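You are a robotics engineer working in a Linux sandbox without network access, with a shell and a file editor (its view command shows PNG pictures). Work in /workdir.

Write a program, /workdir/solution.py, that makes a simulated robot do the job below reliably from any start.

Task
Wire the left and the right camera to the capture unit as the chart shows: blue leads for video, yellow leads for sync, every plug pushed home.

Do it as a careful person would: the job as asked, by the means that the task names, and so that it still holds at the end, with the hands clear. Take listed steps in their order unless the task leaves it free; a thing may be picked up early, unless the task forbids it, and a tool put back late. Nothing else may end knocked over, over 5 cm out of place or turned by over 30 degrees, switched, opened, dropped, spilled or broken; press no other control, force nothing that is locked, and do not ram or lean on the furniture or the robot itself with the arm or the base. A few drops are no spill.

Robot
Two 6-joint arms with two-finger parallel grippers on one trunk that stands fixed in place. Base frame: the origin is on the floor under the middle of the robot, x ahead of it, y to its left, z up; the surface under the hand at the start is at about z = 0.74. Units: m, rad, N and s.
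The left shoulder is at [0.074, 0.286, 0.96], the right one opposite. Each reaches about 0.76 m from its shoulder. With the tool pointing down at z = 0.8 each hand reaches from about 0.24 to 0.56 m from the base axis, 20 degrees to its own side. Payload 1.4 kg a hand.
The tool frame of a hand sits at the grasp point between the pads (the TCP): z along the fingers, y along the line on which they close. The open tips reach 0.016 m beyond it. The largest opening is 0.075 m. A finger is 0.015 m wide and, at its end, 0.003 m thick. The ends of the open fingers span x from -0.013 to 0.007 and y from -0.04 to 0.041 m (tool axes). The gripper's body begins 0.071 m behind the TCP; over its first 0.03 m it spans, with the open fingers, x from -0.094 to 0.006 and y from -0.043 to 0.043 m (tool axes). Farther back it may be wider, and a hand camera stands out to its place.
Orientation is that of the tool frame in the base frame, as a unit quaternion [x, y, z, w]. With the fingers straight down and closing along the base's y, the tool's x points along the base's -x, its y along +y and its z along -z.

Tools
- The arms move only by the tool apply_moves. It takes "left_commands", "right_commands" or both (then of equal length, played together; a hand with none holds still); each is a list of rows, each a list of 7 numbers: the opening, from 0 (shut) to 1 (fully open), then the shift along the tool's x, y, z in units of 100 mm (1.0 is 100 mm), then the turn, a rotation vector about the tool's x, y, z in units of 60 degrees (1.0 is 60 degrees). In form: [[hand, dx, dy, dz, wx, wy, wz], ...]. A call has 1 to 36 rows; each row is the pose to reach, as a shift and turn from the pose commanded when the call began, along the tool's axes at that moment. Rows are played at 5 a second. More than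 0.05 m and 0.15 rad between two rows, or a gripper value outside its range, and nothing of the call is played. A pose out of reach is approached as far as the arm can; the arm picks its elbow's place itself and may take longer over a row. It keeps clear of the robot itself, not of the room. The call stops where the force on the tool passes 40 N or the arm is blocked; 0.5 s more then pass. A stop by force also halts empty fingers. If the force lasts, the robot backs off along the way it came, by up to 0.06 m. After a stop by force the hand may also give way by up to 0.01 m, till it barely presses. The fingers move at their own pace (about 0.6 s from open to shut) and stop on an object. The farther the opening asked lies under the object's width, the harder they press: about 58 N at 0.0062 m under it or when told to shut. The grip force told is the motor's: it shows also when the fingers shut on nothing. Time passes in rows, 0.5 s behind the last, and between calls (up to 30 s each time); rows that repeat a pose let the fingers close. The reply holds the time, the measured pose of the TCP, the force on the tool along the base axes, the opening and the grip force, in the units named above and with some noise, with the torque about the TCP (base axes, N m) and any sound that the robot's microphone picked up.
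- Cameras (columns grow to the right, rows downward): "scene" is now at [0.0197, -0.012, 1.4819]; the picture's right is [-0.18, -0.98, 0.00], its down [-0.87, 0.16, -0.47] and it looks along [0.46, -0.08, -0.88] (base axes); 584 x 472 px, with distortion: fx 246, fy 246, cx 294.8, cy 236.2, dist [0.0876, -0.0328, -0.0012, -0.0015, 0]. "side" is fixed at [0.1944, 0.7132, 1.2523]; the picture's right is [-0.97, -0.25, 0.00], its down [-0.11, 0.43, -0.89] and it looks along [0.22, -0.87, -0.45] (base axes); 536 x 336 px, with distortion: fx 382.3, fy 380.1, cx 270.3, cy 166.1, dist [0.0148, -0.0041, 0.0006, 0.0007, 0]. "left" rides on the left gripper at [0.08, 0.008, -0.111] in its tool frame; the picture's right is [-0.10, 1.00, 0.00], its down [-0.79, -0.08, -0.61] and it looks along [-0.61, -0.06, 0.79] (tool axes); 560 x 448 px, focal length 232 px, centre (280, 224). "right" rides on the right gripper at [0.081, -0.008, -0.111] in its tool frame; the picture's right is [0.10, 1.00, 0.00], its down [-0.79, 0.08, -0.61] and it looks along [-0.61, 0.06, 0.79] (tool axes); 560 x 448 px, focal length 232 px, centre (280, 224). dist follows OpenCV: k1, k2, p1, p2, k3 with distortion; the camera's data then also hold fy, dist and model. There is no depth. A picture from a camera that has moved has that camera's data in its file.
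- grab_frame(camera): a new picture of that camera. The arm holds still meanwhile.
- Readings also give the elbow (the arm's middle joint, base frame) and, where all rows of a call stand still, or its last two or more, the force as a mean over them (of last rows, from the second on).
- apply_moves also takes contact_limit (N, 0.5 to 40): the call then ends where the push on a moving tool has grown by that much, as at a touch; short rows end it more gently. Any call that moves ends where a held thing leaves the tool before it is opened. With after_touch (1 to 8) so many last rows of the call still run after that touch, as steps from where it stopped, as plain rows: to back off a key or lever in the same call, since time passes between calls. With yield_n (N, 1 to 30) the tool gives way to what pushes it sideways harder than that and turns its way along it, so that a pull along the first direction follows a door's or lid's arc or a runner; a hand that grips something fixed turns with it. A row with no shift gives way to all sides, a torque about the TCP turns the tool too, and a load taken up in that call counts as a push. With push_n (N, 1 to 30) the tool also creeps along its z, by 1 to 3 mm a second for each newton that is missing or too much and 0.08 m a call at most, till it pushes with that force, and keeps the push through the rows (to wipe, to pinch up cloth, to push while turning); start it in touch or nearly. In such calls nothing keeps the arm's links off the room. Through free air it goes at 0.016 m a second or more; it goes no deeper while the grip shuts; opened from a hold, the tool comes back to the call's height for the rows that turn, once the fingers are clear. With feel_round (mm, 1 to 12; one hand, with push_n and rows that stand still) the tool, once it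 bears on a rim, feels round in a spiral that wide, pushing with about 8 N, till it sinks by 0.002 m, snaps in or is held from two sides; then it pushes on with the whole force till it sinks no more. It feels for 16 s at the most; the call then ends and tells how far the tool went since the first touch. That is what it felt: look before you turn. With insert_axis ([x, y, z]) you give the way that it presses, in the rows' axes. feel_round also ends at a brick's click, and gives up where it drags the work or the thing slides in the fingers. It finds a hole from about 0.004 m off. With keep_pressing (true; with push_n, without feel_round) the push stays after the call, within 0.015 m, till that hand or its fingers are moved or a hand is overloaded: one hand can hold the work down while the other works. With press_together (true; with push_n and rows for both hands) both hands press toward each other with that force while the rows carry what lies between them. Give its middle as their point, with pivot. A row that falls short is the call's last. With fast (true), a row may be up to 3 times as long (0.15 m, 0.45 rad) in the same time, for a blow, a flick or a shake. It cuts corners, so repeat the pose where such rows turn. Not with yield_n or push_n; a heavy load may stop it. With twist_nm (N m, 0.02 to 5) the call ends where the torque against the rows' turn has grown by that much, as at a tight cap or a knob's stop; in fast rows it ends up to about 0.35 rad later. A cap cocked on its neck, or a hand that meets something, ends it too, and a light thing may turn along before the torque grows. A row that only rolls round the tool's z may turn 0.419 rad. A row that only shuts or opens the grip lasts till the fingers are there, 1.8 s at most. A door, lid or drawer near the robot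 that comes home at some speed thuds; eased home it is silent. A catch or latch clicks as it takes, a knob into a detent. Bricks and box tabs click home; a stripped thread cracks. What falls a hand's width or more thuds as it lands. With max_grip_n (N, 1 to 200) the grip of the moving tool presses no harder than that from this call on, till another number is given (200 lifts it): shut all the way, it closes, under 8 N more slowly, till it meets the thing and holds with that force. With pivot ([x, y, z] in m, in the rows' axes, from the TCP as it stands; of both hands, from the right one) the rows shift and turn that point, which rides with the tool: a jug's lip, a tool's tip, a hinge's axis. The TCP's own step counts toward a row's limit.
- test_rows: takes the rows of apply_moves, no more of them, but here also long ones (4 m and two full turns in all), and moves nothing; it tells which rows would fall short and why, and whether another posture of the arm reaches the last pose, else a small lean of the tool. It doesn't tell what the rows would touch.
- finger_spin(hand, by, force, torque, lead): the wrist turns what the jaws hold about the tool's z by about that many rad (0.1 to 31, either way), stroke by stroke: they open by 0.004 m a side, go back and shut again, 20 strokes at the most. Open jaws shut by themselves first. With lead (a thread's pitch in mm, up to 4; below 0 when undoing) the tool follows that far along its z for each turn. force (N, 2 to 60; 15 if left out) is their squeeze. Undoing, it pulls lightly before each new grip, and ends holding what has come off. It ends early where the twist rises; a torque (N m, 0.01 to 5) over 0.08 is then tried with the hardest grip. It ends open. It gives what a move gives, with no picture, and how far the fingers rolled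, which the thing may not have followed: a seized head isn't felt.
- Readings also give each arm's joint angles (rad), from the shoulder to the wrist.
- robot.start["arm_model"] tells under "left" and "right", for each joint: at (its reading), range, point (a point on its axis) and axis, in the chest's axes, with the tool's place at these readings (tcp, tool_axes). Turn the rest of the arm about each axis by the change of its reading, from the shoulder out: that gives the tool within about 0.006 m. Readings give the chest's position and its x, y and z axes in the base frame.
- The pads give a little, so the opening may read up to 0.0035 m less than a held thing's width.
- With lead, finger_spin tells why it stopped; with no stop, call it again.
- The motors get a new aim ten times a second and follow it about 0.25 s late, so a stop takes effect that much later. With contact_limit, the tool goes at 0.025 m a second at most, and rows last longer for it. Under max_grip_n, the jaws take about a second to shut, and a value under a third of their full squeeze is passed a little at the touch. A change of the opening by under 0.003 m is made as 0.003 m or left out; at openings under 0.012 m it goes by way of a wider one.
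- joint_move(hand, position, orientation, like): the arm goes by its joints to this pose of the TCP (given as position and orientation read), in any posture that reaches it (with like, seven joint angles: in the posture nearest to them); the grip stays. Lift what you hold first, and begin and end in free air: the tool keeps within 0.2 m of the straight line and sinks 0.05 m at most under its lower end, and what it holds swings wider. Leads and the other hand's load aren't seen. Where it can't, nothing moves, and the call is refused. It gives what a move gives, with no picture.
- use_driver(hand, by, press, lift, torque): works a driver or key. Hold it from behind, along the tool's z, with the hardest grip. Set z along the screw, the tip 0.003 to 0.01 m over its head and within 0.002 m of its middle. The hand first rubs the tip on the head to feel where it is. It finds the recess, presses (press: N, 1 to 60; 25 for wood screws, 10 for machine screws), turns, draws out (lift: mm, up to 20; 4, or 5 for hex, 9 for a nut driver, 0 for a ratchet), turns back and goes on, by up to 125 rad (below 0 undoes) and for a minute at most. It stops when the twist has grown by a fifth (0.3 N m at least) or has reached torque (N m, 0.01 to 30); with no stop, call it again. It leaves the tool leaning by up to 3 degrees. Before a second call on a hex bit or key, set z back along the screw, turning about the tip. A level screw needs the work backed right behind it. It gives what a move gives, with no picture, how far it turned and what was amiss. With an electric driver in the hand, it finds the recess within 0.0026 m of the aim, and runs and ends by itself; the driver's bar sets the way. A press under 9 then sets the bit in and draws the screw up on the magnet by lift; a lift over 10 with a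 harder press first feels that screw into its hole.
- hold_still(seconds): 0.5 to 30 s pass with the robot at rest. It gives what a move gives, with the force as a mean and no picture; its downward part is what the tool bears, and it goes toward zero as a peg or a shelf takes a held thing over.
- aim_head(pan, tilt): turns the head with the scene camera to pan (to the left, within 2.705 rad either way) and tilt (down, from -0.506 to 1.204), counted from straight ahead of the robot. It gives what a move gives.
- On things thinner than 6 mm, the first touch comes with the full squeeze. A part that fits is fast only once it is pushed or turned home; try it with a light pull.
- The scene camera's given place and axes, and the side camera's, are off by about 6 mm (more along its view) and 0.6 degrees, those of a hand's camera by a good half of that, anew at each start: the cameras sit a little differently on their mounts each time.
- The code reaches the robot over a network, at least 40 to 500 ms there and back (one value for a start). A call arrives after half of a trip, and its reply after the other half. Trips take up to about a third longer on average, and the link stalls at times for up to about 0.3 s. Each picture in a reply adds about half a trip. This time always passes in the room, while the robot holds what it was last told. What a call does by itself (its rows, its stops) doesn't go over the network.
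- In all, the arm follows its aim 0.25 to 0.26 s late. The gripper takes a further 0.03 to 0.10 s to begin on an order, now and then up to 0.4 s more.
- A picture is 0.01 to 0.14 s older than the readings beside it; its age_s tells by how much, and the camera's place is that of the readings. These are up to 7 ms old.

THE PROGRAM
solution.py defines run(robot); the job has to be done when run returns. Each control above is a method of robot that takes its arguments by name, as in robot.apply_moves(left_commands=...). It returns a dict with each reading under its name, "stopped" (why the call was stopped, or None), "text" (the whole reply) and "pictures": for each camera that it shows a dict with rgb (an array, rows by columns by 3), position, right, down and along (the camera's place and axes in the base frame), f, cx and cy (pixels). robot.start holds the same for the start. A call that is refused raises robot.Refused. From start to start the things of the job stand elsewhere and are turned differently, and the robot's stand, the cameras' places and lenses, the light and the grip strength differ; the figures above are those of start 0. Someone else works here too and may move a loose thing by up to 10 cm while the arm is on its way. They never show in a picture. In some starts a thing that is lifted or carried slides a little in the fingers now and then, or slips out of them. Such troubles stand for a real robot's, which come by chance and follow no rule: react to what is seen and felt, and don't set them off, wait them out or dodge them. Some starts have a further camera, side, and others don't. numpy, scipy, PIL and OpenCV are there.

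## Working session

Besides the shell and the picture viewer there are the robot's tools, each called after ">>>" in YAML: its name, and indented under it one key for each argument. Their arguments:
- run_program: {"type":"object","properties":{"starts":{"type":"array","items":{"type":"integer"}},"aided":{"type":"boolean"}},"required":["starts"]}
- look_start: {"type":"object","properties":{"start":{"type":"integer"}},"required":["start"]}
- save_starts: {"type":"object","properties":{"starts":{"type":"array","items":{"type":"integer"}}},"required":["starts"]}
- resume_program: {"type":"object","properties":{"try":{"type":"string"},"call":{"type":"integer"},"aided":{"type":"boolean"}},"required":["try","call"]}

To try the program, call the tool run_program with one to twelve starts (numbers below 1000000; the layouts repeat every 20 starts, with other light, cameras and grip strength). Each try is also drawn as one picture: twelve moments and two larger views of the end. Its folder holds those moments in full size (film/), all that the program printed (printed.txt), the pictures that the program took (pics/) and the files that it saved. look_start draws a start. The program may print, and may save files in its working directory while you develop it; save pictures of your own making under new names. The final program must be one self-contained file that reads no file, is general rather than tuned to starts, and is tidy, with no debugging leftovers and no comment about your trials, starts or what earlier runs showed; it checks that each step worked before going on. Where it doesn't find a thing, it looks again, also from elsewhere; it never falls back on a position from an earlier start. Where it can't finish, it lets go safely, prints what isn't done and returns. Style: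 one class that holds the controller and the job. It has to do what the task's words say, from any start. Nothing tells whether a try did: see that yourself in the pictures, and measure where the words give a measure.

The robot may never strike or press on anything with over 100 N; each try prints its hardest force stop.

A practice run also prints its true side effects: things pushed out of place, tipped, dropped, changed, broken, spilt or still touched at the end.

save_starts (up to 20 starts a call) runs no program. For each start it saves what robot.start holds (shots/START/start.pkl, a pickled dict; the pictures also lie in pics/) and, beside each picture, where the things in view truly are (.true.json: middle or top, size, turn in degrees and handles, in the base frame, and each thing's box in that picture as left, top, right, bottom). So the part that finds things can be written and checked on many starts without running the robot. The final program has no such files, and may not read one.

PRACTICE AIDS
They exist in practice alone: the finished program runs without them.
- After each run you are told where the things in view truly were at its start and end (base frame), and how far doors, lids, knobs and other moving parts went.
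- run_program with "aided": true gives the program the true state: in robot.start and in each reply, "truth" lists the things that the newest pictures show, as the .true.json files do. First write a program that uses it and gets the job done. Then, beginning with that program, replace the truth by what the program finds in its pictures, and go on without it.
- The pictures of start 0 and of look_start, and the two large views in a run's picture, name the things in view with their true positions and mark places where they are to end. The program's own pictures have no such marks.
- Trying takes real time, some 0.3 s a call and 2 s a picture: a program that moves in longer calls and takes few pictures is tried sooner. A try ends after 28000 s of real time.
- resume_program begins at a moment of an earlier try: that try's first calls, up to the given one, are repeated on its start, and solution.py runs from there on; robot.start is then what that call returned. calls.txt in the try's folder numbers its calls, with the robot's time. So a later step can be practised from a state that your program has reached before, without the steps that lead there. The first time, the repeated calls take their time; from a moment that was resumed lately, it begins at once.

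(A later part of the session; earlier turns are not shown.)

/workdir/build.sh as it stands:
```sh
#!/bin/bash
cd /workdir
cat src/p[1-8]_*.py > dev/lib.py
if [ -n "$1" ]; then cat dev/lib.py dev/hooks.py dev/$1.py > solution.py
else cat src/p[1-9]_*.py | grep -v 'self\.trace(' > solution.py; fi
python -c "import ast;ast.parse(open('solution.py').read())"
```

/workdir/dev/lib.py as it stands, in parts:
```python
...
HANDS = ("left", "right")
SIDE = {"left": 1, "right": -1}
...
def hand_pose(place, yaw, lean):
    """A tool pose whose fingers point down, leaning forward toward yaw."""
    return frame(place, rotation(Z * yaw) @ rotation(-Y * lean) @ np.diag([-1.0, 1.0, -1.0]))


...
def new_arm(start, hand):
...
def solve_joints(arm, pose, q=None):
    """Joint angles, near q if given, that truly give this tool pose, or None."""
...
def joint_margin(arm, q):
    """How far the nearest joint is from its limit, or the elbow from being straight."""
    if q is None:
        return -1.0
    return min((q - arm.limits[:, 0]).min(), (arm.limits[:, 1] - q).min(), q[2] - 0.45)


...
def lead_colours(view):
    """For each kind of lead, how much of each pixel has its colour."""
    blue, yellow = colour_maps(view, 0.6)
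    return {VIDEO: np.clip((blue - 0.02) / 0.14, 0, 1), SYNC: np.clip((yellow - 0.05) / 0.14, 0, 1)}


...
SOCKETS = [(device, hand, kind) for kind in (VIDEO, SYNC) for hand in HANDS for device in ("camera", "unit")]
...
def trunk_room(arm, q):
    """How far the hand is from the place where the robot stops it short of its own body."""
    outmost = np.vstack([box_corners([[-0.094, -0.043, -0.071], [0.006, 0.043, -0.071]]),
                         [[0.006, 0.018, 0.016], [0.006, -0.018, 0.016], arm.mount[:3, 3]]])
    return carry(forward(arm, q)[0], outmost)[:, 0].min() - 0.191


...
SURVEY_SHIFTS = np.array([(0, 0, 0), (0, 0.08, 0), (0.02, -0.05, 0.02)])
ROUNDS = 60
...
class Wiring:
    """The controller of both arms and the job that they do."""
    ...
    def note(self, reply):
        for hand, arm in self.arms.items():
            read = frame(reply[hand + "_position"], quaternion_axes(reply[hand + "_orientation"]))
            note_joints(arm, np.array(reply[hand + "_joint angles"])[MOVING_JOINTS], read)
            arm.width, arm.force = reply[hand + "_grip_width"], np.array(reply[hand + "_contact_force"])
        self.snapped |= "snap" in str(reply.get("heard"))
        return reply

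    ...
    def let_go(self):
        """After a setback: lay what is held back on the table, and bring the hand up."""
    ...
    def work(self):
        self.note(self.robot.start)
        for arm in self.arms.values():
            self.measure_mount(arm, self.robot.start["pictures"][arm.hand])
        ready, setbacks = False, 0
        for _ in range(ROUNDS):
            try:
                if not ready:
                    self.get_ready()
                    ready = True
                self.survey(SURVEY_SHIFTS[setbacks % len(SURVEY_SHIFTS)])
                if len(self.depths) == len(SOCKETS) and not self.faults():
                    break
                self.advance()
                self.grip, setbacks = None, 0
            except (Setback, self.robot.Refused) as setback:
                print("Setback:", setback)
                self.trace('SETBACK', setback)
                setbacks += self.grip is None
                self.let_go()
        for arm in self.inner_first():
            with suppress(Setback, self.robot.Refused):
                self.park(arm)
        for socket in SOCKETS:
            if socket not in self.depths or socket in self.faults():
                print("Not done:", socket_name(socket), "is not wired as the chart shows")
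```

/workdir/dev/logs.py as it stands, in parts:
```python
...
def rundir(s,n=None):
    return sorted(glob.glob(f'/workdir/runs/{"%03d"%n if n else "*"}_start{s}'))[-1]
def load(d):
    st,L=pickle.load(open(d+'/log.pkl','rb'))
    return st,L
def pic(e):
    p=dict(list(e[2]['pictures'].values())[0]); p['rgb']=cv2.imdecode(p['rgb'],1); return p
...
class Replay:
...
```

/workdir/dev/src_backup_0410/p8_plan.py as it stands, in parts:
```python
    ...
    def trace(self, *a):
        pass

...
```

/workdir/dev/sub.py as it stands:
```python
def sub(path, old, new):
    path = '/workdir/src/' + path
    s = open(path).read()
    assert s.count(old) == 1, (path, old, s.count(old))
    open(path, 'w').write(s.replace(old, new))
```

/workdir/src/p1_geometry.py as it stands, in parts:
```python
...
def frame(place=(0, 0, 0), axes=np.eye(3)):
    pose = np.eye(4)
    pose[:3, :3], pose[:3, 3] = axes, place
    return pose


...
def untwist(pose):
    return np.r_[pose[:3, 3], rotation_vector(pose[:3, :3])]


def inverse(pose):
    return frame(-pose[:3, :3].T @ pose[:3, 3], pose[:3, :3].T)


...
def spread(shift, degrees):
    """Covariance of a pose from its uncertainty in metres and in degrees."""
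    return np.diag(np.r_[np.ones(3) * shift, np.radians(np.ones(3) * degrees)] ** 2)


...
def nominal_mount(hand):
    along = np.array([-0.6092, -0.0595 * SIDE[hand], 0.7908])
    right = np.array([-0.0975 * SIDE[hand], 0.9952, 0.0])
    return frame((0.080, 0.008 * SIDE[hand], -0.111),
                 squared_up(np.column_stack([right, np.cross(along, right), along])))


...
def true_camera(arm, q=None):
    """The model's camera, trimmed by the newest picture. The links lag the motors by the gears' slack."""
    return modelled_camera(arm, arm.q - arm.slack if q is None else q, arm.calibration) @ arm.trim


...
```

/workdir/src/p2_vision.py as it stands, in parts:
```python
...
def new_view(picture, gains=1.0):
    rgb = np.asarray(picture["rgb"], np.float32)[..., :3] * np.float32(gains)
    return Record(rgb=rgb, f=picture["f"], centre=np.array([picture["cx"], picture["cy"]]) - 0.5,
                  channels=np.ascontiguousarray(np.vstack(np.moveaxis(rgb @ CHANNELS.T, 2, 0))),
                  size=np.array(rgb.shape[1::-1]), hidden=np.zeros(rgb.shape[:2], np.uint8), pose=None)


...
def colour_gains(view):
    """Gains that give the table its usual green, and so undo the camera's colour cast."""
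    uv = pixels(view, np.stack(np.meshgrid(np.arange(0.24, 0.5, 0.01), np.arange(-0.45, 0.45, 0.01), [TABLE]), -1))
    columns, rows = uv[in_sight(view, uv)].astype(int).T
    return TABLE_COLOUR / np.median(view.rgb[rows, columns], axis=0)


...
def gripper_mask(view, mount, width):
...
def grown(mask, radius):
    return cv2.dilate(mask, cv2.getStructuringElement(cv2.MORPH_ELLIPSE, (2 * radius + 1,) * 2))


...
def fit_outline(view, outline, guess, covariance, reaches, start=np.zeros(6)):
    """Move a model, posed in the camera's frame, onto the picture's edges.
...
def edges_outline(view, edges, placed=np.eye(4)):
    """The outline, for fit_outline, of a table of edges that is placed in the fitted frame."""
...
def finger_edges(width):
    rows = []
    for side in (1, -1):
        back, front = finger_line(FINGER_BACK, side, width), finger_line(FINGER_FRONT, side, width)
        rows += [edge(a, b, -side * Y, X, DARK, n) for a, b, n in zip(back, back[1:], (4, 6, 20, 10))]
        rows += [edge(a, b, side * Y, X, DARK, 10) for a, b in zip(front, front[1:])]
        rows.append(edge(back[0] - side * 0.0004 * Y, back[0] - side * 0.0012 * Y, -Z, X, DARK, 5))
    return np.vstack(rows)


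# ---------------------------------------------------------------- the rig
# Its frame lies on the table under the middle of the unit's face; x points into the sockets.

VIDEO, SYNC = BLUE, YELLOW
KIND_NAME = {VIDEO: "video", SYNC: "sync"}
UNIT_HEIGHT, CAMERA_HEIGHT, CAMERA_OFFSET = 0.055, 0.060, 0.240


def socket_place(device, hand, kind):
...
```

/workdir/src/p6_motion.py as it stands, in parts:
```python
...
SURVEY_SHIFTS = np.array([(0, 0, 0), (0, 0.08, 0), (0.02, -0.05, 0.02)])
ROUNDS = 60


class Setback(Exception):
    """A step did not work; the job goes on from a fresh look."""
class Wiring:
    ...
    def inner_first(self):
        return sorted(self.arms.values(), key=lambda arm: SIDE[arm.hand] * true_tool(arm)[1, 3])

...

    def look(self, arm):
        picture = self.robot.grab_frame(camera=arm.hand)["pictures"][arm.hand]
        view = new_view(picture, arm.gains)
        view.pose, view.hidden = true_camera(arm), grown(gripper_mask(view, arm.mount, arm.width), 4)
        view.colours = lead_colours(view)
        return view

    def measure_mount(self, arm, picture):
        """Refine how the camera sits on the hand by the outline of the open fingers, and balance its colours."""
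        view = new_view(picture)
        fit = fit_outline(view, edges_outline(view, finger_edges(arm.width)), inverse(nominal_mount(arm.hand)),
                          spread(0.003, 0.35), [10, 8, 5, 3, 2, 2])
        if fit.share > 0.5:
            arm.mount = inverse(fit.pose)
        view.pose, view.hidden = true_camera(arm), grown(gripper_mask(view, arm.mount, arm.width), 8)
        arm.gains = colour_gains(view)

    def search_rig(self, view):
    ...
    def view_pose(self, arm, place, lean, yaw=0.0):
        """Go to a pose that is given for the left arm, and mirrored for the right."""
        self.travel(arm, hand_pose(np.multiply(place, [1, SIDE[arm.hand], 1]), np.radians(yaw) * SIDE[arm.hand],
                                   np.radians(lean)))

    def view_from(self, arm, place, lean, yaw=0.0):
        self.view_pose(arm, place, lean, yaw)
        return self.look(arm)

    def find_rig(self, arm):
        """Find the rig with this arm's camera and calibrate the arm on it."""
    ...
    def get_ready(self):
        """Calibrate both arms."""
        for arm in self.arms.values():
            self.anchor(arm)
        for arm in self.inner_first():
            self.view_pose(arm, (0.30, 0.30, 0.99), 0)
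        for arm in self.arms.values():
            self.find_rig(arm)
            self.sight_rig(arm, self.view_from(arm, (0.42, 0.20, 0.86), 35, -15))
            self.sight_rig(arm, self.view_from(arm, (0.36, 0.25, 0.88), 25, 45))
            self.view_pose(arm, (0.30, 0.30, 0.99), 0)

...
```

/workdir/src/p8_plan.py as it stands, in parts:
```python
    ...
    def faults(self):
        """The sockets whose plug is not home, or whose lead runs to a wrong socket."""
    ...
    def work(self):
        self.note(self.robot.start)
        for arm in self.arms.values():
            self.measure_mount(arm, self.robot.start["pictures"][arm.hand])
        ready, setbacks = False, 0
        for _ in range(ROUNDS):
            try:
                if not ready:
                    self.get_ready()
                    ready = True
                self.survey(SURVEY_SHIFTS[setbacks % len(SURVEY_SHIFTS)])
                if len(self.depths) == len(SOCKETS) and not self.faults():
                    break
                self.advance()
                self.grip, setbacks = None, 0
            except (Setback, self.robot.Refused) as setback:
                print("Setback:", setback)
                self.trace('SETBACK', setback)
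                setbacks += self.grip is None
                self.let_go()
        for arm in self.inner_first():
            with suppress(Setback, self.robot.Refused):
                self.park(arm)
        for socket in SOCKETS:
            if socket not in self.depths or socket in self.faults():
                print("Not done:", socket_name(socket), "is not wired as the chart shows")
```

```bash
cd /workdir && cp -r src dev/src_backup_1300 && cd dev && python - <<'E'
from sub import sub
sub('p2_vision.py','''    return np.vstack(rows)


# ---------------------------------------------------------------- the rig''','''    return np.vstack(rows)


def fit_fingers(view, mount, width, step):
    """The fingers' outline fitted from places a step apart; the fit's pose is the tool's, in the camera's frame."""
    outline = edges_outline(view, finger_edges(width))
    return max((fit_outline(view, outline, inverse(mount), spread(0.003, 0.35), [10, 8, 5, 3, 2, 2], np.r_[at, 0, 0, 0])
                for at in product((0, -step, step), repeat=3)), key=lambda fit: fit.hits)


# ---------------------------------------------------------------- the rig''')
sub('p6_motion.py','''    def look(self, arm):
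        picture = self.robot.grab_frame(camera=arm.hand)["pictures"][arm.hand]
        view = new_view(picture, arm.gains)
        view.pose, view.hidden = true_camera(arm), grown(gripper_mask(view, arm.mount, arm.width), 4)
        view.colours = lead_colours(view)
        return view

    def measure_mount(self, arm, picture):
        """Refine how the camera sits on the hand by the outline of the open fingers, and balance its colours."""
        view = new_view(picture)
        fit = fit_outline(view, edges_outline(view, finger_edges(arm.width)), inverse(nominal_mount(arm.hand)),
                          spread(0.003, 0.35), [10, 8, 5, 3, 2, 2])
        if fit.share > 0.5:
            arm.mount = inverse(fit.pose)
        view.pose, view.hidden = true_camera(arm), grown(gripper_mask(view, arm.mount, arm.width), 8)
        arm.gains = colour_gains(view)
''','''    def view_in(self, arm, reply):
        view = new_view(reply["pictures"][arm.hand], arm.gains)
        view.pose, view.hidden = true_camera(arm), grown(gripper_mask(view, arm.mount, arm.width), 4)
        view.colours = lead_colours(view)
        return view

    def look(self, arm):
        return self.view_in(arm, self.robot.grab_frame(camera=arm.hand))

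    def measure_mount(self, arm):
        """Find how the camera sits on the hand by the outline of the open fingers."""
        for place, step in (((0.30, 0.30, 0.99), 0.005), ((0.33, 0.36, 0.90), 0.01), ((0.30, 0.20, 0.92), 0.015)):
            fit = fit_fingers(self.view_from(arm, place, 0), nominal_mount(arm.hand), arm.width, step)
            self.trace('mount', fit.share, untwist(inverse(nominal_mount(arm.hand)) @ inverse(fit.pose)))
            if fit.share > 0.65:
                arm.mount = inverse(fit.pose)
                return
        raise Setback(f"the {arm.hand} camera does not make out the fingers")
''')
sub('p6_motion.py','''        for arm in self.inner_first():
            self.view_pose(arm, (0.30, 0.30, 0.99), 0)
        for arm in self.arms.values():
            self.find_rig(arm)''','''        for arm in self.inner_first():
            self.measure_mount(arm)
        for arm in self.arms.values():
            self.find_rig(arm)''')
sub('p8_plan.py','''            self.measure_mount(arm, self.robot.start["pictures"][arm.hand])
''','''            arm.gains = colour_gains(self.view_in(arm, self.robot.start))
''')
sub('p8_plan.py','''                if len(self.depths) == len(SOCKETS) and not self.faults():
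                    break''','''                if len(self.tried) >= PATIENCE or (len(self.depths) == len(SOCKETS) and not self.faults()):
                    break''')
sub('p6_motion.py','''ROUNDS = 60
''','''ROUNDS = 60
PATIENCE = 20             # grips in a row that bring no plug home; each one drags the leads about a little
''')
E
cd .. && sed -n 104,229p src/p1_geometry.py; cat dev/sub.py
```

```text
# ---------------------------------------------------------------- one arm

MOVING_JOINTS = [0, 1, 3, 4, 5, 6]
STIFFNESS = np.array([80.0, 80.0, 80.0, 10.0, 10.0, 10.0])   # N m / rad
STICTION = np.array([5, 21, 17, 19, 16, 12]) / 1000          # rad that a joint trails its aim
BACKLASH = np.array([3.0, 1.5, 0.0, 0.0, 3.0, 1.7]) / 1000
# What is calibrated: joint zeros, sag, the arm's base and the camera's mount.
CALIBRATION_SPREAD = np.r_[[0.035] * 6, [0.04] * 3, 0.02, 0.02, 0.008, 0.02, 0.02, 0.05,
                           [0.0015] * 3, [0.006] * 3]
MODEL_NOISE = spread(0.0004, 0.12)


def nominal_mount(hand):
    along = np.array([-0.6092, -0.0595 * SIDE[hand], 0.7908])
    right = np.array([-0.0975 * SIDE[hand], 0.9952, 0.0])
    return frame((0.080, 0.008 * SIDE[hand], -0.111),
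                 squared_up(np.column_stack([right, np.cross(along, right), along])))


def new_arm(start, hand):
    model = start["arm_model"][hand]
    chest = np.array(start["chest position"])
    axes = np.array(model["axis"])[MOVING_JOINTS]
    zero = np.array(model["at"])[MOVING_JOINTS]
    tool = frame(model["tcp"] + chest, squared_up(np.array(model["tool_axes"]).T))
    return Record(
        hand=hand, zero=zero, tool=tool, limits=np.array(model["range"])[MOVING_JOINTS],
        points=np.array(model["point"])[MOVING_JOINTS] + chest, axes=axes / np.linalg.norm(axes, axis=1)[:, None],
        mount=nominal_mount(hand),
        calibration=np.zeros(len(CALIBRATION_SPREAD)), covariance=np.diag(CALIBRATION_SPREAD ** 2),
        sightings=[], trim=np.eye(4), q=zero.copy(), aim=zero.copy(), slack=np.zeros(6),
        trail=np.array([-STICTION, STICTION]), opening=1.0, width=FULL_OPENING, force=np.zeros(3),
        gains=np.ones(3))


def forward(arm, q):
    """The tool's pose by the motors, and its Jacobian."""
    pose, axes, points = np.eye(4), np.empty((6, 3)), np.empty((6, 3))
    for i, angle in enumerate(q - arm.zero):
        axes[i], points[i] = pose[:3, :3] @ arm.axes[i], carry(pose, arm.points[i])
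        turn = rotation(arm.axes[i] * angle)
        pose = pose @ frame(arm.points[i] - turn @ arm.points[i], turn)
    pose = pose @ arm.tool
    return pose, np.vstack([np.cross(axes, pose[:3, 3] - points).T, axes.T])


def modelled_camera(arm, q, calibration):
    """Where the hand's camera is at these angles of the links."""
    q = q + calibration[:6]
    q[1:4] += calibration[6:9] * forward(arm, q)[1][2, 1:4]
    base = frame(arm.points[0]) @ twist(calibration[9:15]) @ frame(-arm.points[0])
    return base @ forward(arm, q)[0] @ arm.mount @ twist(calibration[15:])


def true_camera(arm, q=None):
    """The model's camera, trimmed by the newest picture. The links lag the motors by the gears' slack."""
    return modelled_camera(arm, arm.q - arm.slack if q is None else q, arm.calibration) @ arm.trim


def true_tool(arm, q=None):
    return true_camera(arm, q) @ inverse(arm.mount)


def true_jacobian(arm):
    q = arm.q - arm.slack
    return np.column_stack([pose_gap(true_tool(arm, q), true_tool(arm, q + 1e-5 * unit)) / 1e-5 for unit in np.eye(6)])


def solve_joints(arm, pose, q=None):
    """Joint angles, near q if given, that truly give this tool pose, or None."""
    if q is None:
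        toward, sense = pose[:3, 3] - arm.points[0], arm.axes[0, 2]
        bearing = np.arctan2(toward[1], toward[0])
        q = [sense * bearing, 0.6, 1.6, 0.6, np.pi / 2, sense * wrapped(bearing - hand_yaw(pose))]
    q = np.array(q)
    for _ in range(25):
        error = pose_gap(true_tool(arm, q), pose)
        if np.abs(error).max() < 3e-5:
            return q
        jacobian = forward(arm, q)[1]
        step = np.linalg.solve(jacobian.T @ jacobian + 1e-5 * np.eye(6), jacobian.T @ error)
        q += step / max(1.0, np.abs(step).max() / 0.4)
    return None


def joint_margin(arm, q):
    """How far the nearest joint is from its limit, or the elbow from being straight."""
    if q is None:
        return -1.0
    return min((q - arm.limits[:, 0]).min(), (arm.limits[:, 1] - q).min(), q[2] - 0.45)


def note_joints(arm, q, pose):
    """Take up a reading of the motors, refined with the more finely read pose of the tool."""
    reckoned, jacobian = forward(arm, q)
    weighted = jacobian.T / np.r_[[0.00015] * 3, [0.001] * 3] ** 2
    q = q + np.linalg.solve(weighted @ jacobian + np.eye(6) / 0.0008 ** 2, weighted @ pose_gap(reckoned, pose))
    arm.slack, arm.q = np.clip(arm.slack + q - arm.q, -BACKLASH, BACKLASH), q


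def calibration_jacobian(arm, q):
    back = inverse(modelled_camera(arm, q, arm.calibration))
    return np.array([untwist(back @ modelled_camera(arm, q, arm.calibration + 1e-5 * unit)) / 1e-5
                     for unit in np.eye(len(arm.calibration))]).T


def camera_covariance(arm):
    jacobian = calibration_jacobian(arm, arm.q - arm.slack)
    return jacobian @ arm.covariance @ jacobian.T + MODEL_NOISE


def calibrate(arm, camera, information):
    """Fit the arm's model to all places at which its camera was seen to be, this one included."""
    q = arm.q - arm.slack
    weight = information - information @ np.linalg.solve(np.linalg.inv(MODEL_NOISE) + information, information)
    arm.sightings.append(Record(q=q, camera=camera, weight=weight, jacobian=calibration_jacobian(arm, q)))
    for tolerance in (1e9, 60.0, 20.0, 20.0):
        normal = np.diag(CALIBRATION_SPREAD ** -2)
        pull = -normal @ arm.calibration
        for seen in arm.sightings:
            error = untwist(inverse(modelled_camera(arm, seen.q, arm.calibration)) @ seen.camera)
            weighted = seen.jacobian.T @ seen.weight / (1 + error @ seen.weight @ error / tolerance)
            normal, pull = normal + weighted @ seen.jacobian, pull + weighted @ error
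        arm.covariance = np.linalg.inv(normal)
        arm.calibration = arm.calibration + arm.covariance @ pull
    arm.trim = inverse(modelled_camera(arm, q, arm.calibration)) @ camera
def sub(path, old, new):
    path = '/workdir/src/' + path
    s = open(path).read()
    assert s.count(old) == 1, (path, old, s.count(old))
    open(path, 'w').write(s.replace(old, new))
```

```bash
cd /workdir && sed -i 's/((0.30, 0.20, 0.92), 0.015)/((0.30, 0.24, 0.92), 0.015)/' src/p6_motion.py && ./build.sh && awk 'length>120' solution.py; ./build.sh x_job && cd dev && python - <<'E'
from lib import *
import pickle
st,_=pickle.load(open('/workdir/runs/037_start2016/log.pkl','rb'))
for h in HANDS:
    a=new_arm(st,h)
    for p in ((0.30, 0.30, 0.99),(0.33, 0.36, 0.90),(0.30, 0.24, 0.92)):
        q=solve_joints(a,hand_pose(np.multiply(p,[1,SIDE[h],1]),0,0)); print(h,p,round(joint_margin(a,q),2),round(trunk_room(a,q),3))
E
```

```text
left (0.3, 0.3, 0.99) 0.18 0.029
left (0.33, 0.36, 0.9) 0.52 0.059
left (0.3, 0.24, 0.92) 0.46 0.029
right (0.3, 0.3, 0.99) 0.18 0.029
right (0.33, 0.36, 0.9) 0.52 0.059
right (0.3, 0.24, 0.92) 0.46 0.029
```

>>> run_program:
  starts: [2016,3003,3011,3019,3002,3000,3012,3009]
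  aided: true

```text
start 2016: the program ran to its end; ended at 744 s after 484 calls; force stops 0; side effects: none; picture: runs/038_start2016/film.png
truly, at the start (base frame, m): video lead middle [0.292, -0.057, 0.743]; video plug middle [0.312, 0.191, 0.747], turned -5.0 degrees; video plug middle [0.271, -0.304, 0.747], turned 175.0 degrees; sync lead middle [0.383, -0.158, 0.743]; sync plug middle [0.375, 0.103, 0.747], turned 2.0 degrees; sync plug middle [0.391, -0.419, 0.747], turned -178.0 degrees; video lead middle [0.403, 0.031, 0.743]; video plug middle [0.405, 0.28, 0.747], turned -1.0 degrees; video plug middle [0.409, -0.217, 0.747], turned -176.0 degrees; sync lead middle [0.472, 0.073, 0.743]; sync plug middle [0.479, 0.334, 0.747], turned -2.0 degrees; sync plug middle [0.463, -0.188, 0.747], turned 178.0 degrees
truly, at the end (base frame, m): video lead middle [0.292, -0.057, 0.743]; video plug middle [0.312, 0.191, 0.747], turned -5.0 degrees; video plug middle [0.271, -0.304, 0.747], turned 175.0 degrees; sync lead middle [0.383, -0.158, 0.743]; sync plug middle [0.375, 0.103, 0.747], turned 2.0 degrees; sync plug middle [0.391, -0.419, 0.747], turned -178.0 degrees; video lead middle [0.403, 0.031, 0.743]; video plug middle [0.405, 0.28, 0.747], turned -1.0 degrees; video plug middle [0.409, -0.217, 0.747], turned -176.0 degrees; sync lead middle [0.472, 0.073, 0.743]; sync plug middle [0.479, 0.334, 0.747], turned -2.0 degrees; sync plug middle [0.463, -0.188, 0.747], turned 178.0 degrees
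 out the fingers
Setback: the right camera does not make out the fingers
Setback: the right camera does not make out the fingers
Setback: the right camera does not make out the fingers
Setback: the right camera does not make out the fingers
Setback: the right camera does not make out the fingers
Setback: the right camera does not make out the fingers
Setback: the right camera does not make out the fingers
Setback: the right camera does not make out the fingers
Setback: the right camera does not make out the fingers
Setback: the right camera does not make out the fingers
Setback: the right camera does not make out the fingers
Setback: the right camera does not make out the fingers
Setback: the right camera does not make out the fingers
Setback: the right camera does not make out the fingers
Setback: the right camera does not make out the fingers
Setback: the right camera does not make out the fingers
Setback: the right camera does not make out the fingers
Setback: the right camera does not make out the fingers
Setback: the right camera does not make out the fingers
Setback: the right camera does not make out the fingers
Setback: the right camera does not make out the fingers
Setback: the right camera does not make out the fingers
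Setback: the right camera does not make out the fingers
Setback: the right camera does not make out the fingers
Setback: the right camera does not make out the fingers
Setback: the right camera does not make out the fingers
Setback: the right camera does not make out the fingers
Setback: the right camera does not make out the fingers
Setback: the right camera does not make out the fingers
Setback: the right camera does not make out the fingers
Setback: the right camera does not make out the fingers
Setback: the right camera does not make out the fingers
Setback: the right camera does not make out the fingers
Not done: the left video socket of the camera is not wired as the chart shows
Not done: the left video socket of the unit is not wired as the chart shows
Not done: the right video socket of the camera is not wired as the chart shows
Not done: the right video socket of the unit is not wired as the chart shows
Not done: the left sync socket of the camera is not wired as the chart shows
Not done: the left sync socket of the unit is not wired as the chart shows
Not done: the right sync socket of the camera is not wired as the chart shows
Not done: the right sync socket of the unit is not wired as the chart shows
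seated 0 surveys 0

start 3003: the program ran to its end; ended at 769 s after 482 calls; force stops 0; side effects: none; picture: runs/038_start3003/film.png
truly, at the start (base frame, m): video lead middle [0.224, -0.095, 0.743]; video plug middle [0.229, 0.154, 0.747], turned -1.0 degrees; video plug middle [0.22, -0.343, 0.747], turned 179.0 degrees; sync lead middle [0.296, -0.171, 0.743]; sync plug middle [0.318, 0.088, 0.747], turned 6.0 degrees; sync plug middle [0.234, -0.423, 0.747], turned 165.0 degrees; video lead middle [0.388, -0.021, 0.744]; video plug middle [0.432, 0.223, 0.747], turned -5.0 degrees; video plug middle [0.33, -0.262, 0.747], turned 169.0 degrees; sync lead middle [0.4, -0.006, 0.744]; sync plug middle [0.383, 0.254, 0.747], turned -174.0 degrees; sync plug middle [0.414, -0.267, 0.747], turned 3.0 degrees
truly, at the end (base frame, m): video lead middle [0.224, -0.095, 0.743]; video plug middle [0.229, 0.154, 0.747], turned -1.0 degrees; video plug middle [0.22, -0.343, 0.747], turned 179.0 degrees; sync lead middle [0.296, -0.171, 0.743]; sync plug middle [0.318, 0.088, 0.747], turned 6.0 degrees; sync plug middle [0.234, -0.423, 0.747], turned 165.0 degrees; video lead middle [0.388, -0.021, 0.744]; video plug middle [0.432, 0.223, 0.747], turned -5.0 degrees; video plug middle [0.33, -0.262, 0.747], turned 169.0 degrees; sync lead middle [0.4, -0.006, 0.744]; sync plug middle [0.383, 0.254, 0.747], turned -174.0 degrees; sync plug middle [0.414, -0.267, 0.747], turned 3.0 degrees
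ck: the left camera does not make out the fingers
Setback: the left camera does not make out the fingers
Setback: the left camera does not make out the fingers
Setback: the left camera does not make out the fingers
Setback: the left camera does not make out the fingers
Setback: the left camera does not make out the fingers
Setback: the left camera does not make out the fingers
Setback: the left camera does not make out the fingers
Setback: the left camera does not make out the fingers
Setback: the left camera does not make out the fingers
Setback: the left camera does not make out the fingers
Setback: the left camera does not make out the fingers
Setback: the left camera does not make out the fingers
Setback: the left camera does not make out the fingers
Setback: the left camera does not make out the fingers
Setback: the left camera does not make out the fingers
Setback: the left camera does not make out the fingers
Setback: the left camera does not make out the fingers
Setback: the left camera does not make out the fingers
Setback: the left camera does not make out the fingers
Setback: the left camera does not make out the fingers
Setback: the left camera does not make out the fingers
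Setback: the left camera does not make out the fingers
Setback: the left camera does not make out the fingers
Setback: the left camera does not make out the fingers
Setback: the left camera does not make out the fingers
Setback: the left camera does not make out the fingers
Setback: the left camera does not make out the fingers
Setback: the left camera does not make out the fingers
Setback: the left camera does not make out the fingers
Setback: the left camera does not make out the fingers
Setback: the left camera does not make out the fingers
Setback: the left camera does not make out the fingers
Setback: the left camera does not make out the fingers
Not done: the left video socket of the camera is not wired as the chart shows
Not done: the left video socket of the unit is not wired as the chart shows
Not done: the right video socket of the camera is not wired as the chart shows
Not done: the right video socket of the unit is not wired as the chart shows
Not done: the left sync socket of the camera is not wired as the chart shows
Not done: the left sync socket of the unit is not wired as the chart shows
Not done: the right sync socket of the camera is not wired as the chart shows
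Not done: the right sync socket of the unit is not wired as the chart shows
seated 0 surveys 0

start 3011: the program ran to its end; ended at 709 s after 482 calls; force stops 0; side effects: none; picture: runs/038_start3011/film.png
truly, at the start (base frame, m): video lead middle [0.233, -0.178, 0.743]; video plug middle [0.223, 0.07, 0.747], turned 2.0 degrees; video plug middle [0.244, -0.426, 0.747], turned -178.0 degrees; sync lead middle [0.393, -0.031, 0.743]; sync plug middle [0.418, 0.228, 0.747], turned 1.0 degrees; sync plug middle [0.369, -0.292, 0.747], turned 175.0 degrees; video lead middle [0.426, -0.183, 0.743]; video plug middle [0.477, 0.059, 0.747], turned -8.0 degrees; video plug middle [0.362, -0.421, 0.747], turned 169.0 degrees; sync lead middle [0.391, -0.036, 0.745]; sync plug middle [0.357, 0.222, 0.747], turned 3.0 degrees; sync plug middle [0.438, -0.293, 0.748], turned -171.0 degrees
truly, at the end (base frame, m): video lead middle [0.233, -0.178, 0.743]; video plug middle [0.223, 0.07, 0.747], turned 2.0 degrees; video plug middle [0.244, -0.426, 0.747], turned -178.0 degrees; sync lead middle [0.393, -0.031, 0.743]; sync plug middle [0.418, 0.228, 0.747], turned 1.0 degrees; sync plug middle [0.369, -0.292, 0.747], turned 175.0 degrees; video lead middle [0.426, -0.183, 0.743]; video plug middle [0.477, 0.059, 0.747], turned -8.0 degrees; video plug middle [0.362, -0.421, 0.747], turned 169.0 degrees; sync lead middle [0.391, -0.036, 0.745]; sync plug middle [0.357, 0.222, 0.747], turned 3.0 degrees; sync plug middle [0.438, -0.293, 0.748], turned -171.0 degrees
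ck: the left camera does not make out the fingers
Setback: the left camera does not make out the fingers
Setback: the left camera does not make out the fingers
Setback: the left camera does not make out the fingers
Setback: the left camera does not make out the fingers
Setback: the left camera does not make out the fingers
Setback: the left camera does not make out the fingers
Setback: the left camera does not make out the fingers
Setback: the left camera does not make out the fingers
Setback: the left camera does not make out the fingers
Setback: the left camera does not make out the fingers
Setback: the left camera does not make out the fingers
Setback: the left camera does not make out the fingers
Setback: the left camera does not make out the fingers
Setback: the left camera does not make out the fingers
Setback: the left camera does not make out the fingers
Setback: the left camera does not make out the fingers
Setback: the left camera does not make out the fingers
Setback: the left camera does not make out the fingers
Setback: the left camera does not make out the fingers
Setback: the left camera does not make out the fingers
Setback: the left camera does not make out the fingers
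Setback: the left camera does not make out the fingers
Setback: the left camera does not make out the fingers
Setback: the left camera does not make out the fingers
Setback: the left camera does not make out the fingers
Setback: the left camera does not make out the fingers
Setback: the left camera does not make out the fingers
Setback: the left camera does not make out the fingers
Setback: the left camera does not make out the fingers
Setback: the left camera does not make out the fingers
Setback: the left camera does not make out the fingers
Setback: the left camera does not make out the fingers
Setback: the left camera does not make out the fingers
Not done: the left video socket of the camera is not wired as the chart shows
Not done: the left video socket of the unit is not wired as the chart shows
Not done: the right video socket of the camera is not wired as the chart shows
Not done: the right video socket of the unit is not wired as the chart shows
Not done: the left sync socket of the camera is not wired as the chart shows
Not done: the left sync socket of the unit is not wired as the chart shows
Not done: the right sync socket of the camera is not wired as the chart shows
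Not done: the right sync socket of the unit is not wired as the chart shows
seated 0 surveys 0

start 3019: the program ran to its end; ended at 784 s after 484 calls; force stops 0; side effects: none; picture: runs/038_start3019/film.png
truly, at the start (base frame, m): video lead middle [0.231, 0.068, 0.743]; video plug middle [0.249, 0.316, 0.747], turned -4.0 degrees; video plug middle [0.213, -0.18, 0.747], turned 176.0 degrees; sync lead middle [0.416, 0.203, 0.743]; sync plug middle [0.391, 0.462, 0.747], turned 1.0 degrees; sync plug middle [0.49, -0.045, 0.747], turned -155.0 degrees; video lead middle [0.401, -0.033, 0.743]; video plug middle [0.431, 0.213, 0.747], turned -14.0 degrees; video plug middle [0.386, -0.28, 0.747], turned 177.0 degrees; sync lead middle [0.377, 0.122, 0.743]; sync plug middle [0.345, 0.381, 0.747], turned 7.0 degrees; sync plug middle [0.414, -0.136, 0.747], turned -168.0 degrees
truly, at the end (base frame, m): video lead middle [0.231, 0.068, 0.743]; video plug middle [0.249, 0.316, 0.747], turned -4.0 degrees; video plug middle [0.213, -0.18, 0.747], turned 176.0 degrees; sync lead middle [0.416, 0.203, 0.743]; sync plug middle [0.391, 0.462, 0.747], turned 1.0 degrees; sync plug middle [0.49, -0.045, 0.747], turned -155.0 degrees; video lead middle [0.401, -0.033, 0.743]; video plug middle [0.431, 0.213, 0.747], turned -14.0 degrees; video plug middle [0.386, -0.28, 0.747], turned 177.0 degrees; sync lead middle [0.377, 0.122, 0.743]; sync plug middle [0.345, 0.381, 0.747], turned 7.0 degrees; sync plug middle [0.414, -0.136, 0.747], turned -168.0 degrees
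ck: the left camera does not make out the fingers
Setback: the left camera does not make out the fingers
Setback: the left camera does not make out the fingers
Setback: the left camera does not make out the fingers
Setback: the left camera does not make out the fingers
Setback: the left camera does not make out the fingers
Setback: the left camera does not make out the fingers
Setback: the left camera does not make out the fingers
Setback: the left camera does not make out the fingers
Setback: the left camera does not make out the fingers
Setback: the left camera does not make out the fingers
Setback: the left camera does not make out the fingers
Setback: the left camera does not make out the fingers
Setback: the left camera does not make out the fingers
Setback: the left camera does not make out the fingers
Setback: the left camera does not make out the fingers
Setback: the left camera does not make out the fingers
Setback: the left camera does not make out the fingers
Setback: the left camera does not make out the fingers
Setback: the left camera does not make out the fingers
Setback: the left camera does not make out the fingers
Setback: the left camera does not make out the fingers
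Setback: the left camera does not make out the fingers
Setback: the left camera does not make out the fingers
Setback: the left camera does not make out the fingers
Setback: the left camera does not make out the fingers
Setback: the left camera does not make out the fingers
Setback: the left camera does not make out the fingers
Setback: the left camera does not make out the fingers
Setback: the left camera does not make out the fingers
Setback: the left camera does not make out the fingers
Setback: the left camera does not make out the fingers
Setback: the left camera does not make out the fingers
Setback: the left camera does not make out the fingers
Not done: the left video socket of the camera is not wired as the chart shows
Not done: the left video socket of the unit is not wired as the chart shows
Not done: the right video socket of the camera is not wired as the chart shows
Not done: the right video socket of the unit is not wired as the chart shows
Not done: the left sync socket of the camera is not wired as the chart shows
Not done: the left sync socket of the unit is not wired as the chart shows
Not done: the right sync socket of the camera is not wired as the chart shows
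Not done: the right sync socket of the unit is not wired as the chart shows
seated 0 surveys 0

start 3002: the program ran to its end; ended at 814 s after 486 calls; force stops 0; side effects: none; picture: runs/038_start3002/film.png
truly, at the start (base frame, m): video lead middle [0.232, 0.036, 0.743]; video plug middle [0.234, 0.285, 0.747], turned -1.0 degrees; video plug middle [0.229, -0.212, 0.747], turned 179.0 degrees; sync lead middle [0.427, 0.208, 0.748]; sync plug middle [0.422, 0.469, 0.747], turned 5.0 degrees; sync plug middle [0.405, -0.052, 0.747], turned 178.0 degrees; video lead middle [0.342, 0.139, 0.743]; video plug middle [0.342, 0.387, 0.747], turned -3.0 degrees; video plug middle [0.344, -0.109, 0.747], turned -180.0 degrees; sync lead middle [0.443, 0.042, 0.743]; sync plug middle [0.35, 0.281, 0.747], turned 32.0 degrees; sync plug middle [0.499, -0.21, 0.747], turned -163.0 degrees
truly, at the end (base frame, m): video lead middle [0.232, 0.036, 0.743]; video plug middle [0.234, 0.285, 0.747], turned -1.0 degrees; video plug middle [0.229, -0.212, 0.747], turned 179.0 degrees; sync lead middle [0.427, 0.208, 0.748]; sync plug middle [0.422, 0.469, 0.747], turned 5.0 degrees; sync plug middle [0.405, -0.052, 0.747], turned 178.0 degrees; video lead middle [0.342, 0.139, 0.743]; video plug middle [0.342, 0.387, 0.747], turned -3.0 degrees; video plug middle [0.344, -0.109, 0.747], turned -180.0 degrees; sync lead middle [0.443, 0.042, 0.743]; sync plug middle [0.35, 0.281, 0.747], turned 32.0 degrees; sync plug middle [0.499, -0.21, 0.747], turned -163.0 degrees
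ck: the left camera does not make out the fingers
Setback: the left camera does not make out the fingers
Setback: the left camera does not make out the fingers
Setback: the left camera does not make out the fingers
Setback: the left camera does not make out the fingers
Setback: the left camera does not make out the fingers
Setback: the left camera does not make out the fingers
Setback: the left camera does not make out the fingers
Setback: the left camera does not make out the fingers
Setback: the left camera does not make out the fingers
Setback: the left camera does not make out the fingers
Setback: the left camera does not make out the fingers
Setback: the left camera does not make out the fingers
Setback: the left camera does not make out the fingers
Setback: the left camera does not make out the fingers
Setback: the left camera does not make out the fingers
Setback: the left camera does not make out the fingers
Setback: the left camera does not make out the fingers
Setback: the left camera does not make out the fingers
Setback: the left camera does not make out the fingers
Setback: the left camera does not make out the fingers
Setback: the left camera does not make out the fingers
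Setback: the left camera does not make out the fingers
Setback: the left camera does not make out the fingers
Setback: the left camera does not make out the fingers
Setback: the left camera does not make out the fingers
Setback: the left camera does not make out the fingers
Setback: the left camera does not make out the fingers
Setback: the left camera does not make out the fingers
Setback: the left camera does not make out the fingers
Setback: the left camera does not make out the fingers
Setback: the left camera does not make out the fingers
Setback: the left camera does not make out the fingers
Setback: the left camera does not make out the fingers
Not done: the left video socket of the camera is not wired as the chart shows
Not done: the left video socket of the unit is not wired as the chart shows
Not done: the right video socket of the camera is not wired as the chart shows
Not done: the right video socket of the unit is not wired as the chart shows
Not done: the left sync socket of the camera is not wired as the chart shows
Not done: the left sync socket of the unit is not wired as the chart shows
Not done: the right sync socket of the camera is not wired as the chart shows
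Not done: the right sync socket of the unit is not wired as the chart shows
seated 0 surveys 0

start 3000: the program ran to its end; ended at 682 s after 484 calls; force stops 0; side effects: none; picture: runs/038_start3000/film.png
truly, at the start (base frame, m): video lead middle [0.243, -0.04, 0.743]; video plug middle [0.263, 0.208, 0.747], turned -5.0 degrees; video plug middle [0.222, -0.288, 0.747], turned 175.0 degrees; sync lead middle [0.395, -0.036, 0.743]; sync plug middle [0.367, 0.223, 0.747], turned 4.0 degrees; sync plug middle [0.423, -0.295, 0.747], turned -175.0 degrees; video lead middle [0.325, -0.03, 0.743]; video plug middle [0.333, 0.219, 0.747], turned -2.0 degrees; video plug middle [0.316, -0.278, 0.747], turned 178.0 degrees; sync lead middle [0.401, -0.11, 0.746]; sync plug middle [0.411, 0.151, 0.747], turned 177.0 degrees; sync plug middle [0.401, -0.371, 0.747], turned 1.0 degrees
truly, at the end (base frame, m): video lead middle [0.243, -0.04, 0.743]; video plug middle [0.263, 0.208, 0.747], turned -5.0 degrees; video plug middle [0.222, -0.288, 0.747], turned 175.0 degrees; sync lead middle [0.395, -0.036, 0.743]; sync plug middle [0.367, 0.223, 0.747], turned 4.0 degrees; sync plug middle [0.423, -0.295, 0.747], turned -175.0 degrees; video lead middle [0.325, -0.03, 0.743]; video plug middle [0.333, 0.219, 0.747], turned -2.0 degrees; video plug middle [0.316, -0.278, 0.747], turned 178.0 degrees; sync lead middle [0.401, -0.11, 0.746]; sync plug middle [0.411, 0.151, 0.747], turned 177.0 degrees; sync plug middle [0.401, -0.371, 0.747], turned 1.0 degrees
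 out the fingers
Setback: the right camera does not make out the fingers
Setback: the right camera does not make out the fingers
Setback: the right camera does not make out the fingers
Setback: the right camera does not make out the fingers
Setback: the right camera does not make out the fingers
Setback: the right camera does not make out the fingers
Setback: the right camera does not make out the fingers
Setback: the right camera does not make out the fingers
Setback: the right camera does not make out the fingers
Setback: the right camera does not make out the fingers
Setback: the right camera does not make out the fingers
Setback: the right camera does not make out the fingers
Setback: the right camera does not make out the fingers
Setback: the right camera does not make out the fingers
Setback: the right camera does not make out the fingers
Setback: the right camera does not make out the fingers
Setback: the right camera does not make out the fingers
Setback: the right camera does not make out the fingers
Setback: the right camera does not make out the fingers
Setback: the right camera does not make out the fingers
Setback: the right camera does not make out the fingers
Setback: the right camera does not make out the fingers
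Setback: the right camera does not make out the fingers
Setback: the right camera does not make out the fingers
Setback: the right camera does not make out the fingers
Setback: the right camera does not make out the fingers
Setback: the right camera does not make out the fingers
Setback: the right camera does not make out the fingers
Setback: the right camera does not make out the fingers
Setback: the right camera does not make out the fingers
Setback: the right camera does not make out the fingers
Setback: the right camera does not make out the fingers
Setback: the right camera does not make out the fingers
Not done: the left video socket of the camera is not wired as the chart shows
Not done: the left video socket of the unit is not wired as the chart shows
Not done: the right video socket of the camera is not wired as the chart shows
Not done: the right video socket of the unit is not wired as the chart shows
Not done: the left sync socket of the camera is not wired as the chart shows
Not done: the left sync socket of the unit is not wired as the chart shows
Not done: the right sync socket of the camera is not wired as the chart shows
Not done: the right sync socket of the unit is not wired as the chart shows
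seated 0 surveys 0

start 3012: the program ran to its end; ended at 733 s after 484 calls; force stops 0; side effects: none; picture: runs/038_start3012/film.png
truly, at the start (base frame, m): video lead middle [0.242, -0.055, 0.743]; video plug middle [0.246, 0.193, 0.747], turned -1.0 degrees; video plug middle [0.239, -0.304, 0.747], turned 179.0 degrees; sync lead middle [0.341, 0.084, 0.743]; sync plug middle [0.328, 0.345, 0.747], turned 4.0 degrees; sync plug middle [0.336, -0.176, 0.747], turned 177.0 degrees; video lead middle [0.464, 0.067, 0.743]; video plug middle [0.488, 0.314, 0.747], turned -6.0 degrees; video plug middle [0.439, -0.18, 0.747], turned 174.0 degrees; sync lead middle [0.395, -0.053, 0.743]; sync plug middle [0.429, 0.206, 0.747], turned -8.0 degrees; sync plug middle [0.359, -0.311, 0.747], turned 173.0 degrees
truly, at the end (base frame, m): video lead middle [0.242, -0.055, 0.743]; video plug middle [0.246, 0.193, 0.747], turned -1.0 degrees; video plug middle [0.239, -0.304, 0.747], turned 179.0 degrees; sync lead middle [0.341, 0.084, 0.743]; sync plug middle [0.328, 0.345, 0.747], turned 4.0 degrees; sync plug middle [0.336, -0.176, 0.747], turned 177.0 degrees; video lead middle [0.464, 0.067, 0.743]; video plug middle [0.488, 0.314, 0.747], turned -6.0 degrees; video plug middle [0.439, -0.18, 0.747], turned 174.0 degrees; sync lead middle [0.395, -0.053, 0.743]; sync plug middle [0.429, 0.206, 0.747], turned -8.0 degrees; sync plug middle [0.359, -0.311, 0.747], turned 173.0 degrees
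ck: the left camera does not make out the fingers
Setback: the left camera does not make out the fingers
Setback: the left camera does not make out the fingers
Setback: the left camera does not make out the fingers
Setback: the left camera does not make out the fingers
Setback: the left camera does not make out the fingers
Setback: the left camera does not make out the fingers
Setback: the left camera does not make out the fingers
Setback: the left camera does not make out the fingers
Setback: the left camera does not make out the fingers
Setback: the left camera does not make out the fingers
Setback: the left camera does not make out the fingers
Setback: the left camera does not make out the fingers
Setback: the left camera does not make out the fingers
Setback: the left camera does not make out the fingers
Setback: the left camera does not make out the fingers
Setback: the left camera does not make out the fingers
Setback: the left camera does not make out the fingers
Setback: the left camera does not make out the fingers
Setback: the left camera does not make out the fingers
Setback: the left camera does not make out the fingers
Setback: the left camera does not make out the fingers
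Setback: the left camera does not make out the fingers
Setback: the left camera does not make out the fingers
Setback: the left camera does not make out the fingers
Setback: the left camera does not make out the fingers
Setback: the left camera does not make out the fingers
Setback: the left camera does not make out the fingers
Setback: the left camera does not make out the fingers
Setback: the left camera does not make out the fingers
Setback: the left camera does not make out the fingers
Setback: the left camera does not make out the fingers
Setback: the left camera does not make out the fingers
Setback: the left camera does not make out the fingers
Not done: the left video socket of the camera is not wired as the chart shows
Not done: the left video socket of the unit is not wired as the chart shows
Not done: the right video socket of the camera is not wired as the chart shows
Not done: the right video socket of the unit is not wired as the chart shows
Not done: the left sync socket of the camera is not wired as the chart shows
Not done: the left sync socket of the unit is not wired as the chart shows
Not done: the right sync socket of the camera is not wired as the chart shows
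Not done: the right sync socket of the unit is not wired as the chart shows
seated 0 surveys 0

start 3009: the program ran to its end; ended at 661 s after 482 calls; force stops 0; side effects: none; picture: runs/038_start3009/film.png
truly, at the start (base frame, m): video lead middle [0.303, 0.078, 0.746]; video plug middle [0.332, 0.323, 0.747], turned -5.0 degrees; video plug middle [0.258, -0.165, 0.747], turned 164.0 degrees; sync lead middle [0.32, -0.063, 0.744]; sync plug middle [0.288, 0.195, 0.747], turned 12.0 degrees; sync plug middle [0.345, -0.322, 0.747], turned -173.0 degrees; video lead middle [0.395, -0.147, 0.744]; video plug middle [0.327, 0.092, 0.747], turned 16.0 degrees; video plug middle [0.458, -0.387, 0.747], turned -165.0 degrees; sync lead middle [0.399, -0.046, 0.743]; sync plug middle [0.416, 0.214, 0.747], turned -4.0 degrees; sync plug middle [0.381, -0.305, 0.747], turned 180.0 degrees
truly, at the end (base frame, m): video lead middle [0.303, 0.078, 0.746]; video plug middle [0.332, 0.323, 0.747], turned -5.0 degrees; video plug middle [0.258, -0.165, 0.747], turned 164.0 degrees; sync lead middle [0.32, -0.063, 0.744]; sync plug middle [0.288, 0.195, 0.747], turned 12.0 degrees; sync plug middle [0.345, -0.322, 0.747], turned -173.0 degrees; video lead middle [0.395, -0.147, 0.744]; video plug middle [0.327, 0.092, 0.747], turned 16.0 degrees; video plug middle [0.458, -0.387, 0.747], turned -165.0 degrees; sync lead middle [0.399, -0.046, 0.743]; sync plug middle [0.416, 0.214, 0.747], turned -4.0 degrees; sync plug middle [0.381, -0.305, 0.747], turned 180.0 degrees
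: the right camera does not make out the fingers
Setback: the right camera does not make out the fingers
Setback: the left camera does not make out the fingers
Setback: the left camera does not make out the fingers
Setback: the left camera does not make out the fingers
Setback: the left camera does not make out the fingers
Setback: the left camera does not make out the fingers
Setback: the left camera does not make out the fingers
Setback: the left camera does not make out the fingers
Setback: the left camera does not make out the fingers
Setback: the left camera does not make out the fingers
Setback: the left camera does not make out the fingers
Setback: the left camera does not make out the fingers
Setback: the left camera does not make out the fingers
Setback: the left camera does not make out the fingers
Setback: the left camera does not make out the fingers
Setback: the left camera does not make out the fingers
Setback: the left camera does not make out the fingers
Setback: the left camera does not make out the fingers
Setback: the left camera does not make out the fingers
Setback: the left camera does not make out the fingers
Setback: the left camera does not make out the fingers
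Setback: the left camera does not make out the fingers
Setback: the left camera does not make out the fingers
Setback: the left camera does not make out the fingers
Setback: the left camera does not make out the fingers
Setback: the left camera does not make out the fingers
Setback: the left camera does not make out the fingers
Setback: the left camera does not make out the fingers
Setback: the left camera does not make out the fingers
Setback: the left camera does not make out the fingers
Setback: the left camera does not make out the fingers
Setback: the left camera does not make out the fingers
Setback: the left camera does not make out the fingers
Not done: the left video socket of the camera is not wired as the chart shows
Not done: the left video socket of the unit is not wired as the chart shows
Not done: the right video socket of the camera is not wired as the chart shows
Not done: the right video socket of the unit is not wired as the chart shows
Not done: the left sync socket of the camera is not wired as the chart shows
Not done: the left sync socket of the unit is not wired as the chart shows
Not done: the right sync socket of the camera is not wired as the chart shows
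Not done: the right sync socket of the unit is not wired as the chart shows
seated 0 surveys 0
```

```bash
cd /workdir/dev && python - <<'E'
from sub import sub
sub('p6_motion.py','''            fit = fit_fingers(self.view_from(arm, place, 0), nominal_mount(arm.hand), arm.width, step)
''','''            view = self.view_from(arm, place, 0)
            view.hidden[:] = 0
            fit = fit_fingers(view, nominal_mount(arm.hand), arm.width, step)
''')
sub('p8_plan.py','''        for _ in range(ROUNDS):
            try:''','''        for _ in range(ROUNDS):
            if setbacks >= 3 * len(SURVEY_SHIFTS):
                break
            try:''')
E
cd .. && ./build.sh x_job && cd dev && cat > t53.py <<'E'
from lib import *
from logs import *
np.set_printoptions(precision=2, suppress=True, linewidth=220)
for s in (2016,3003,3011,3019,3002,3000,3012,3009):
    st,L=load(rundir(s,38)); G=[e for e in L if e[0]=='grab_frame'][:3]; w=Wiring(Replay(st,L)); w.note(st); row=[]
    for a in w.arms.values(): a.gains=colour_gains(w.view_in(a,st))
    for e,step in zip(G,(0.005,0.01,0.015)):
        a=w.arms[e[1]['camera']]; w.note(e[2]); v=w.view_in(a,{'pictures':{a.hand:pic(e)}}); v.hidden[:]=0
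        f=fit_fingers(v,nominal_mount(a.hand),a.width,step); row+=[f.share,*(inverse(f.pose)[:3,3]-a.mount[:3,3])*1000]
    print(s,a.hand,np.array(row),a.gains)
E
python t53.py; sed -n 155,182p ../src/p8_plan.py
```

```text
        raise Setback("no plug can be taken as the leads lie")

    def work(self):
        self.note(self.robot.start)
        for arm in self.arms.values():
            arm.gains = colour_gains(self.view_in(arm, self.robot.start))
        ready, setbacks = False, 0
        for _ in range(ROUNDS):
            if setbacks >= 3 * len(SURVEY_SHIFTS):
                break
            try:
                if not ready:
                    self.get_ready()
                    ready = True
                self.survey(SURVEY_SHIFTS[setbacks % len(SURVEY_SHIFTS)])
                if len(self.tried) >= PATIENCE or (len(self.depths) == len(SOCKETS) and not self.faults()):
                    break
                self.advance()
                self.grip, setbacks = None, 0
            except (Setback, self.robot.Refused) as setback:
                print("Setback:", setback)
                self.trace('SETBACK', setback)
                setbacks += self.grip is None
                self.let_go()
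        for arm in self.inner_first():
            with suppress(Setback, self.robot.Refused):
                self.park(arm)
        for socket in SOCKETS:Traceback (most recent call last):
  File "/workdir/dev/t53.py", line 8, in <module>
    a=w.arms[e[1]['camera']]; w.note(e[2]); v=w.view_in(a,{'pictures':{a.hand:pic(e)}}); v.hidden[:]=0
                              ~~~~~~^^^^^^
  File "/workdir/dev/lib.py", line 889, in note
    read = frame(reply[hand + "_position"], quaternion_axes(reply[hand + "_orientation"]))
                 ~~~~~^^^^^^^^^^^^^^^^^^^^
KeyError: 'left_position'
```

```bash
cd /workdir/dev && python - <<'E'
from sub import sub
sub('p8_plan.py','''            if setbacks >= 3 * len(SURVEY_SHIFTS):
                break
''','')
sub('p8_plan.py','''                self.let_go()
''','''                self.let_go()
                if setbacks >= FRESH_LOOKS:
                    break
''')
sub('p6_motion.py','''PATIENCE = 20 ''','''FRESH_LOOKS = 12          # looks in a row that lead to no grip
PATIENCE = 20 ''')
E
cd .. && ./build.sh x_job && cd dev && sed -i 's/w.note(e\[2\]); //' t53.py && python t53.py
```

```text
2016 right [ 0.88 -6.29  3.44  2.7   0.92  5.22 -0.   -0.03  0.92  5.26  0.11 -0.04] [1.08 1.03 0.99]
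3003 left [ 0.9   2.27 -0.32 -3.17  0.88  2.3  -0.33 -3.16  0.86  2.27 -0.28 -3.07] [0.84 0.83 0.8 ]
3011 left [0.89 3.86 1.26 0.98 0.87 3.82 1.32 0.92 0.86 3.87 1.35 0.97] [1.12 1.12 1.22]
3019 left [ 0.85 -2.85  2.36  3.84  0.89 -2.08  0.25  4.99  0.92 -2.1   0.25  4.95] [1.13 1.12 1.18]
3002 right [ 0.87  1.64 -2.64 -1.48  0.88  1.61 -2.75 -1.37  0.88  1.55 -2.77 -1.47] [0.83 0.86 0.92]
3000 right [ 0.88 -3.84 -3.    2.54  0.85  2.1   1.65  1.37  0.91  2.03  1.53  1.17] [0.85 0.91 0.95]
3012 left [ 0.92 -4.88 -0.23  3.89  0.88  2.12 -0.62 -0.14  0.85  2.18 -0.7  -0.41] [1.04 1.08 1.13]
3009 right [0.92 1.03 0.61 2.11 0.88 1.08 0.52 2.09 0.89 1.   0.54 2.05] [1.   1.01 0.99]
```

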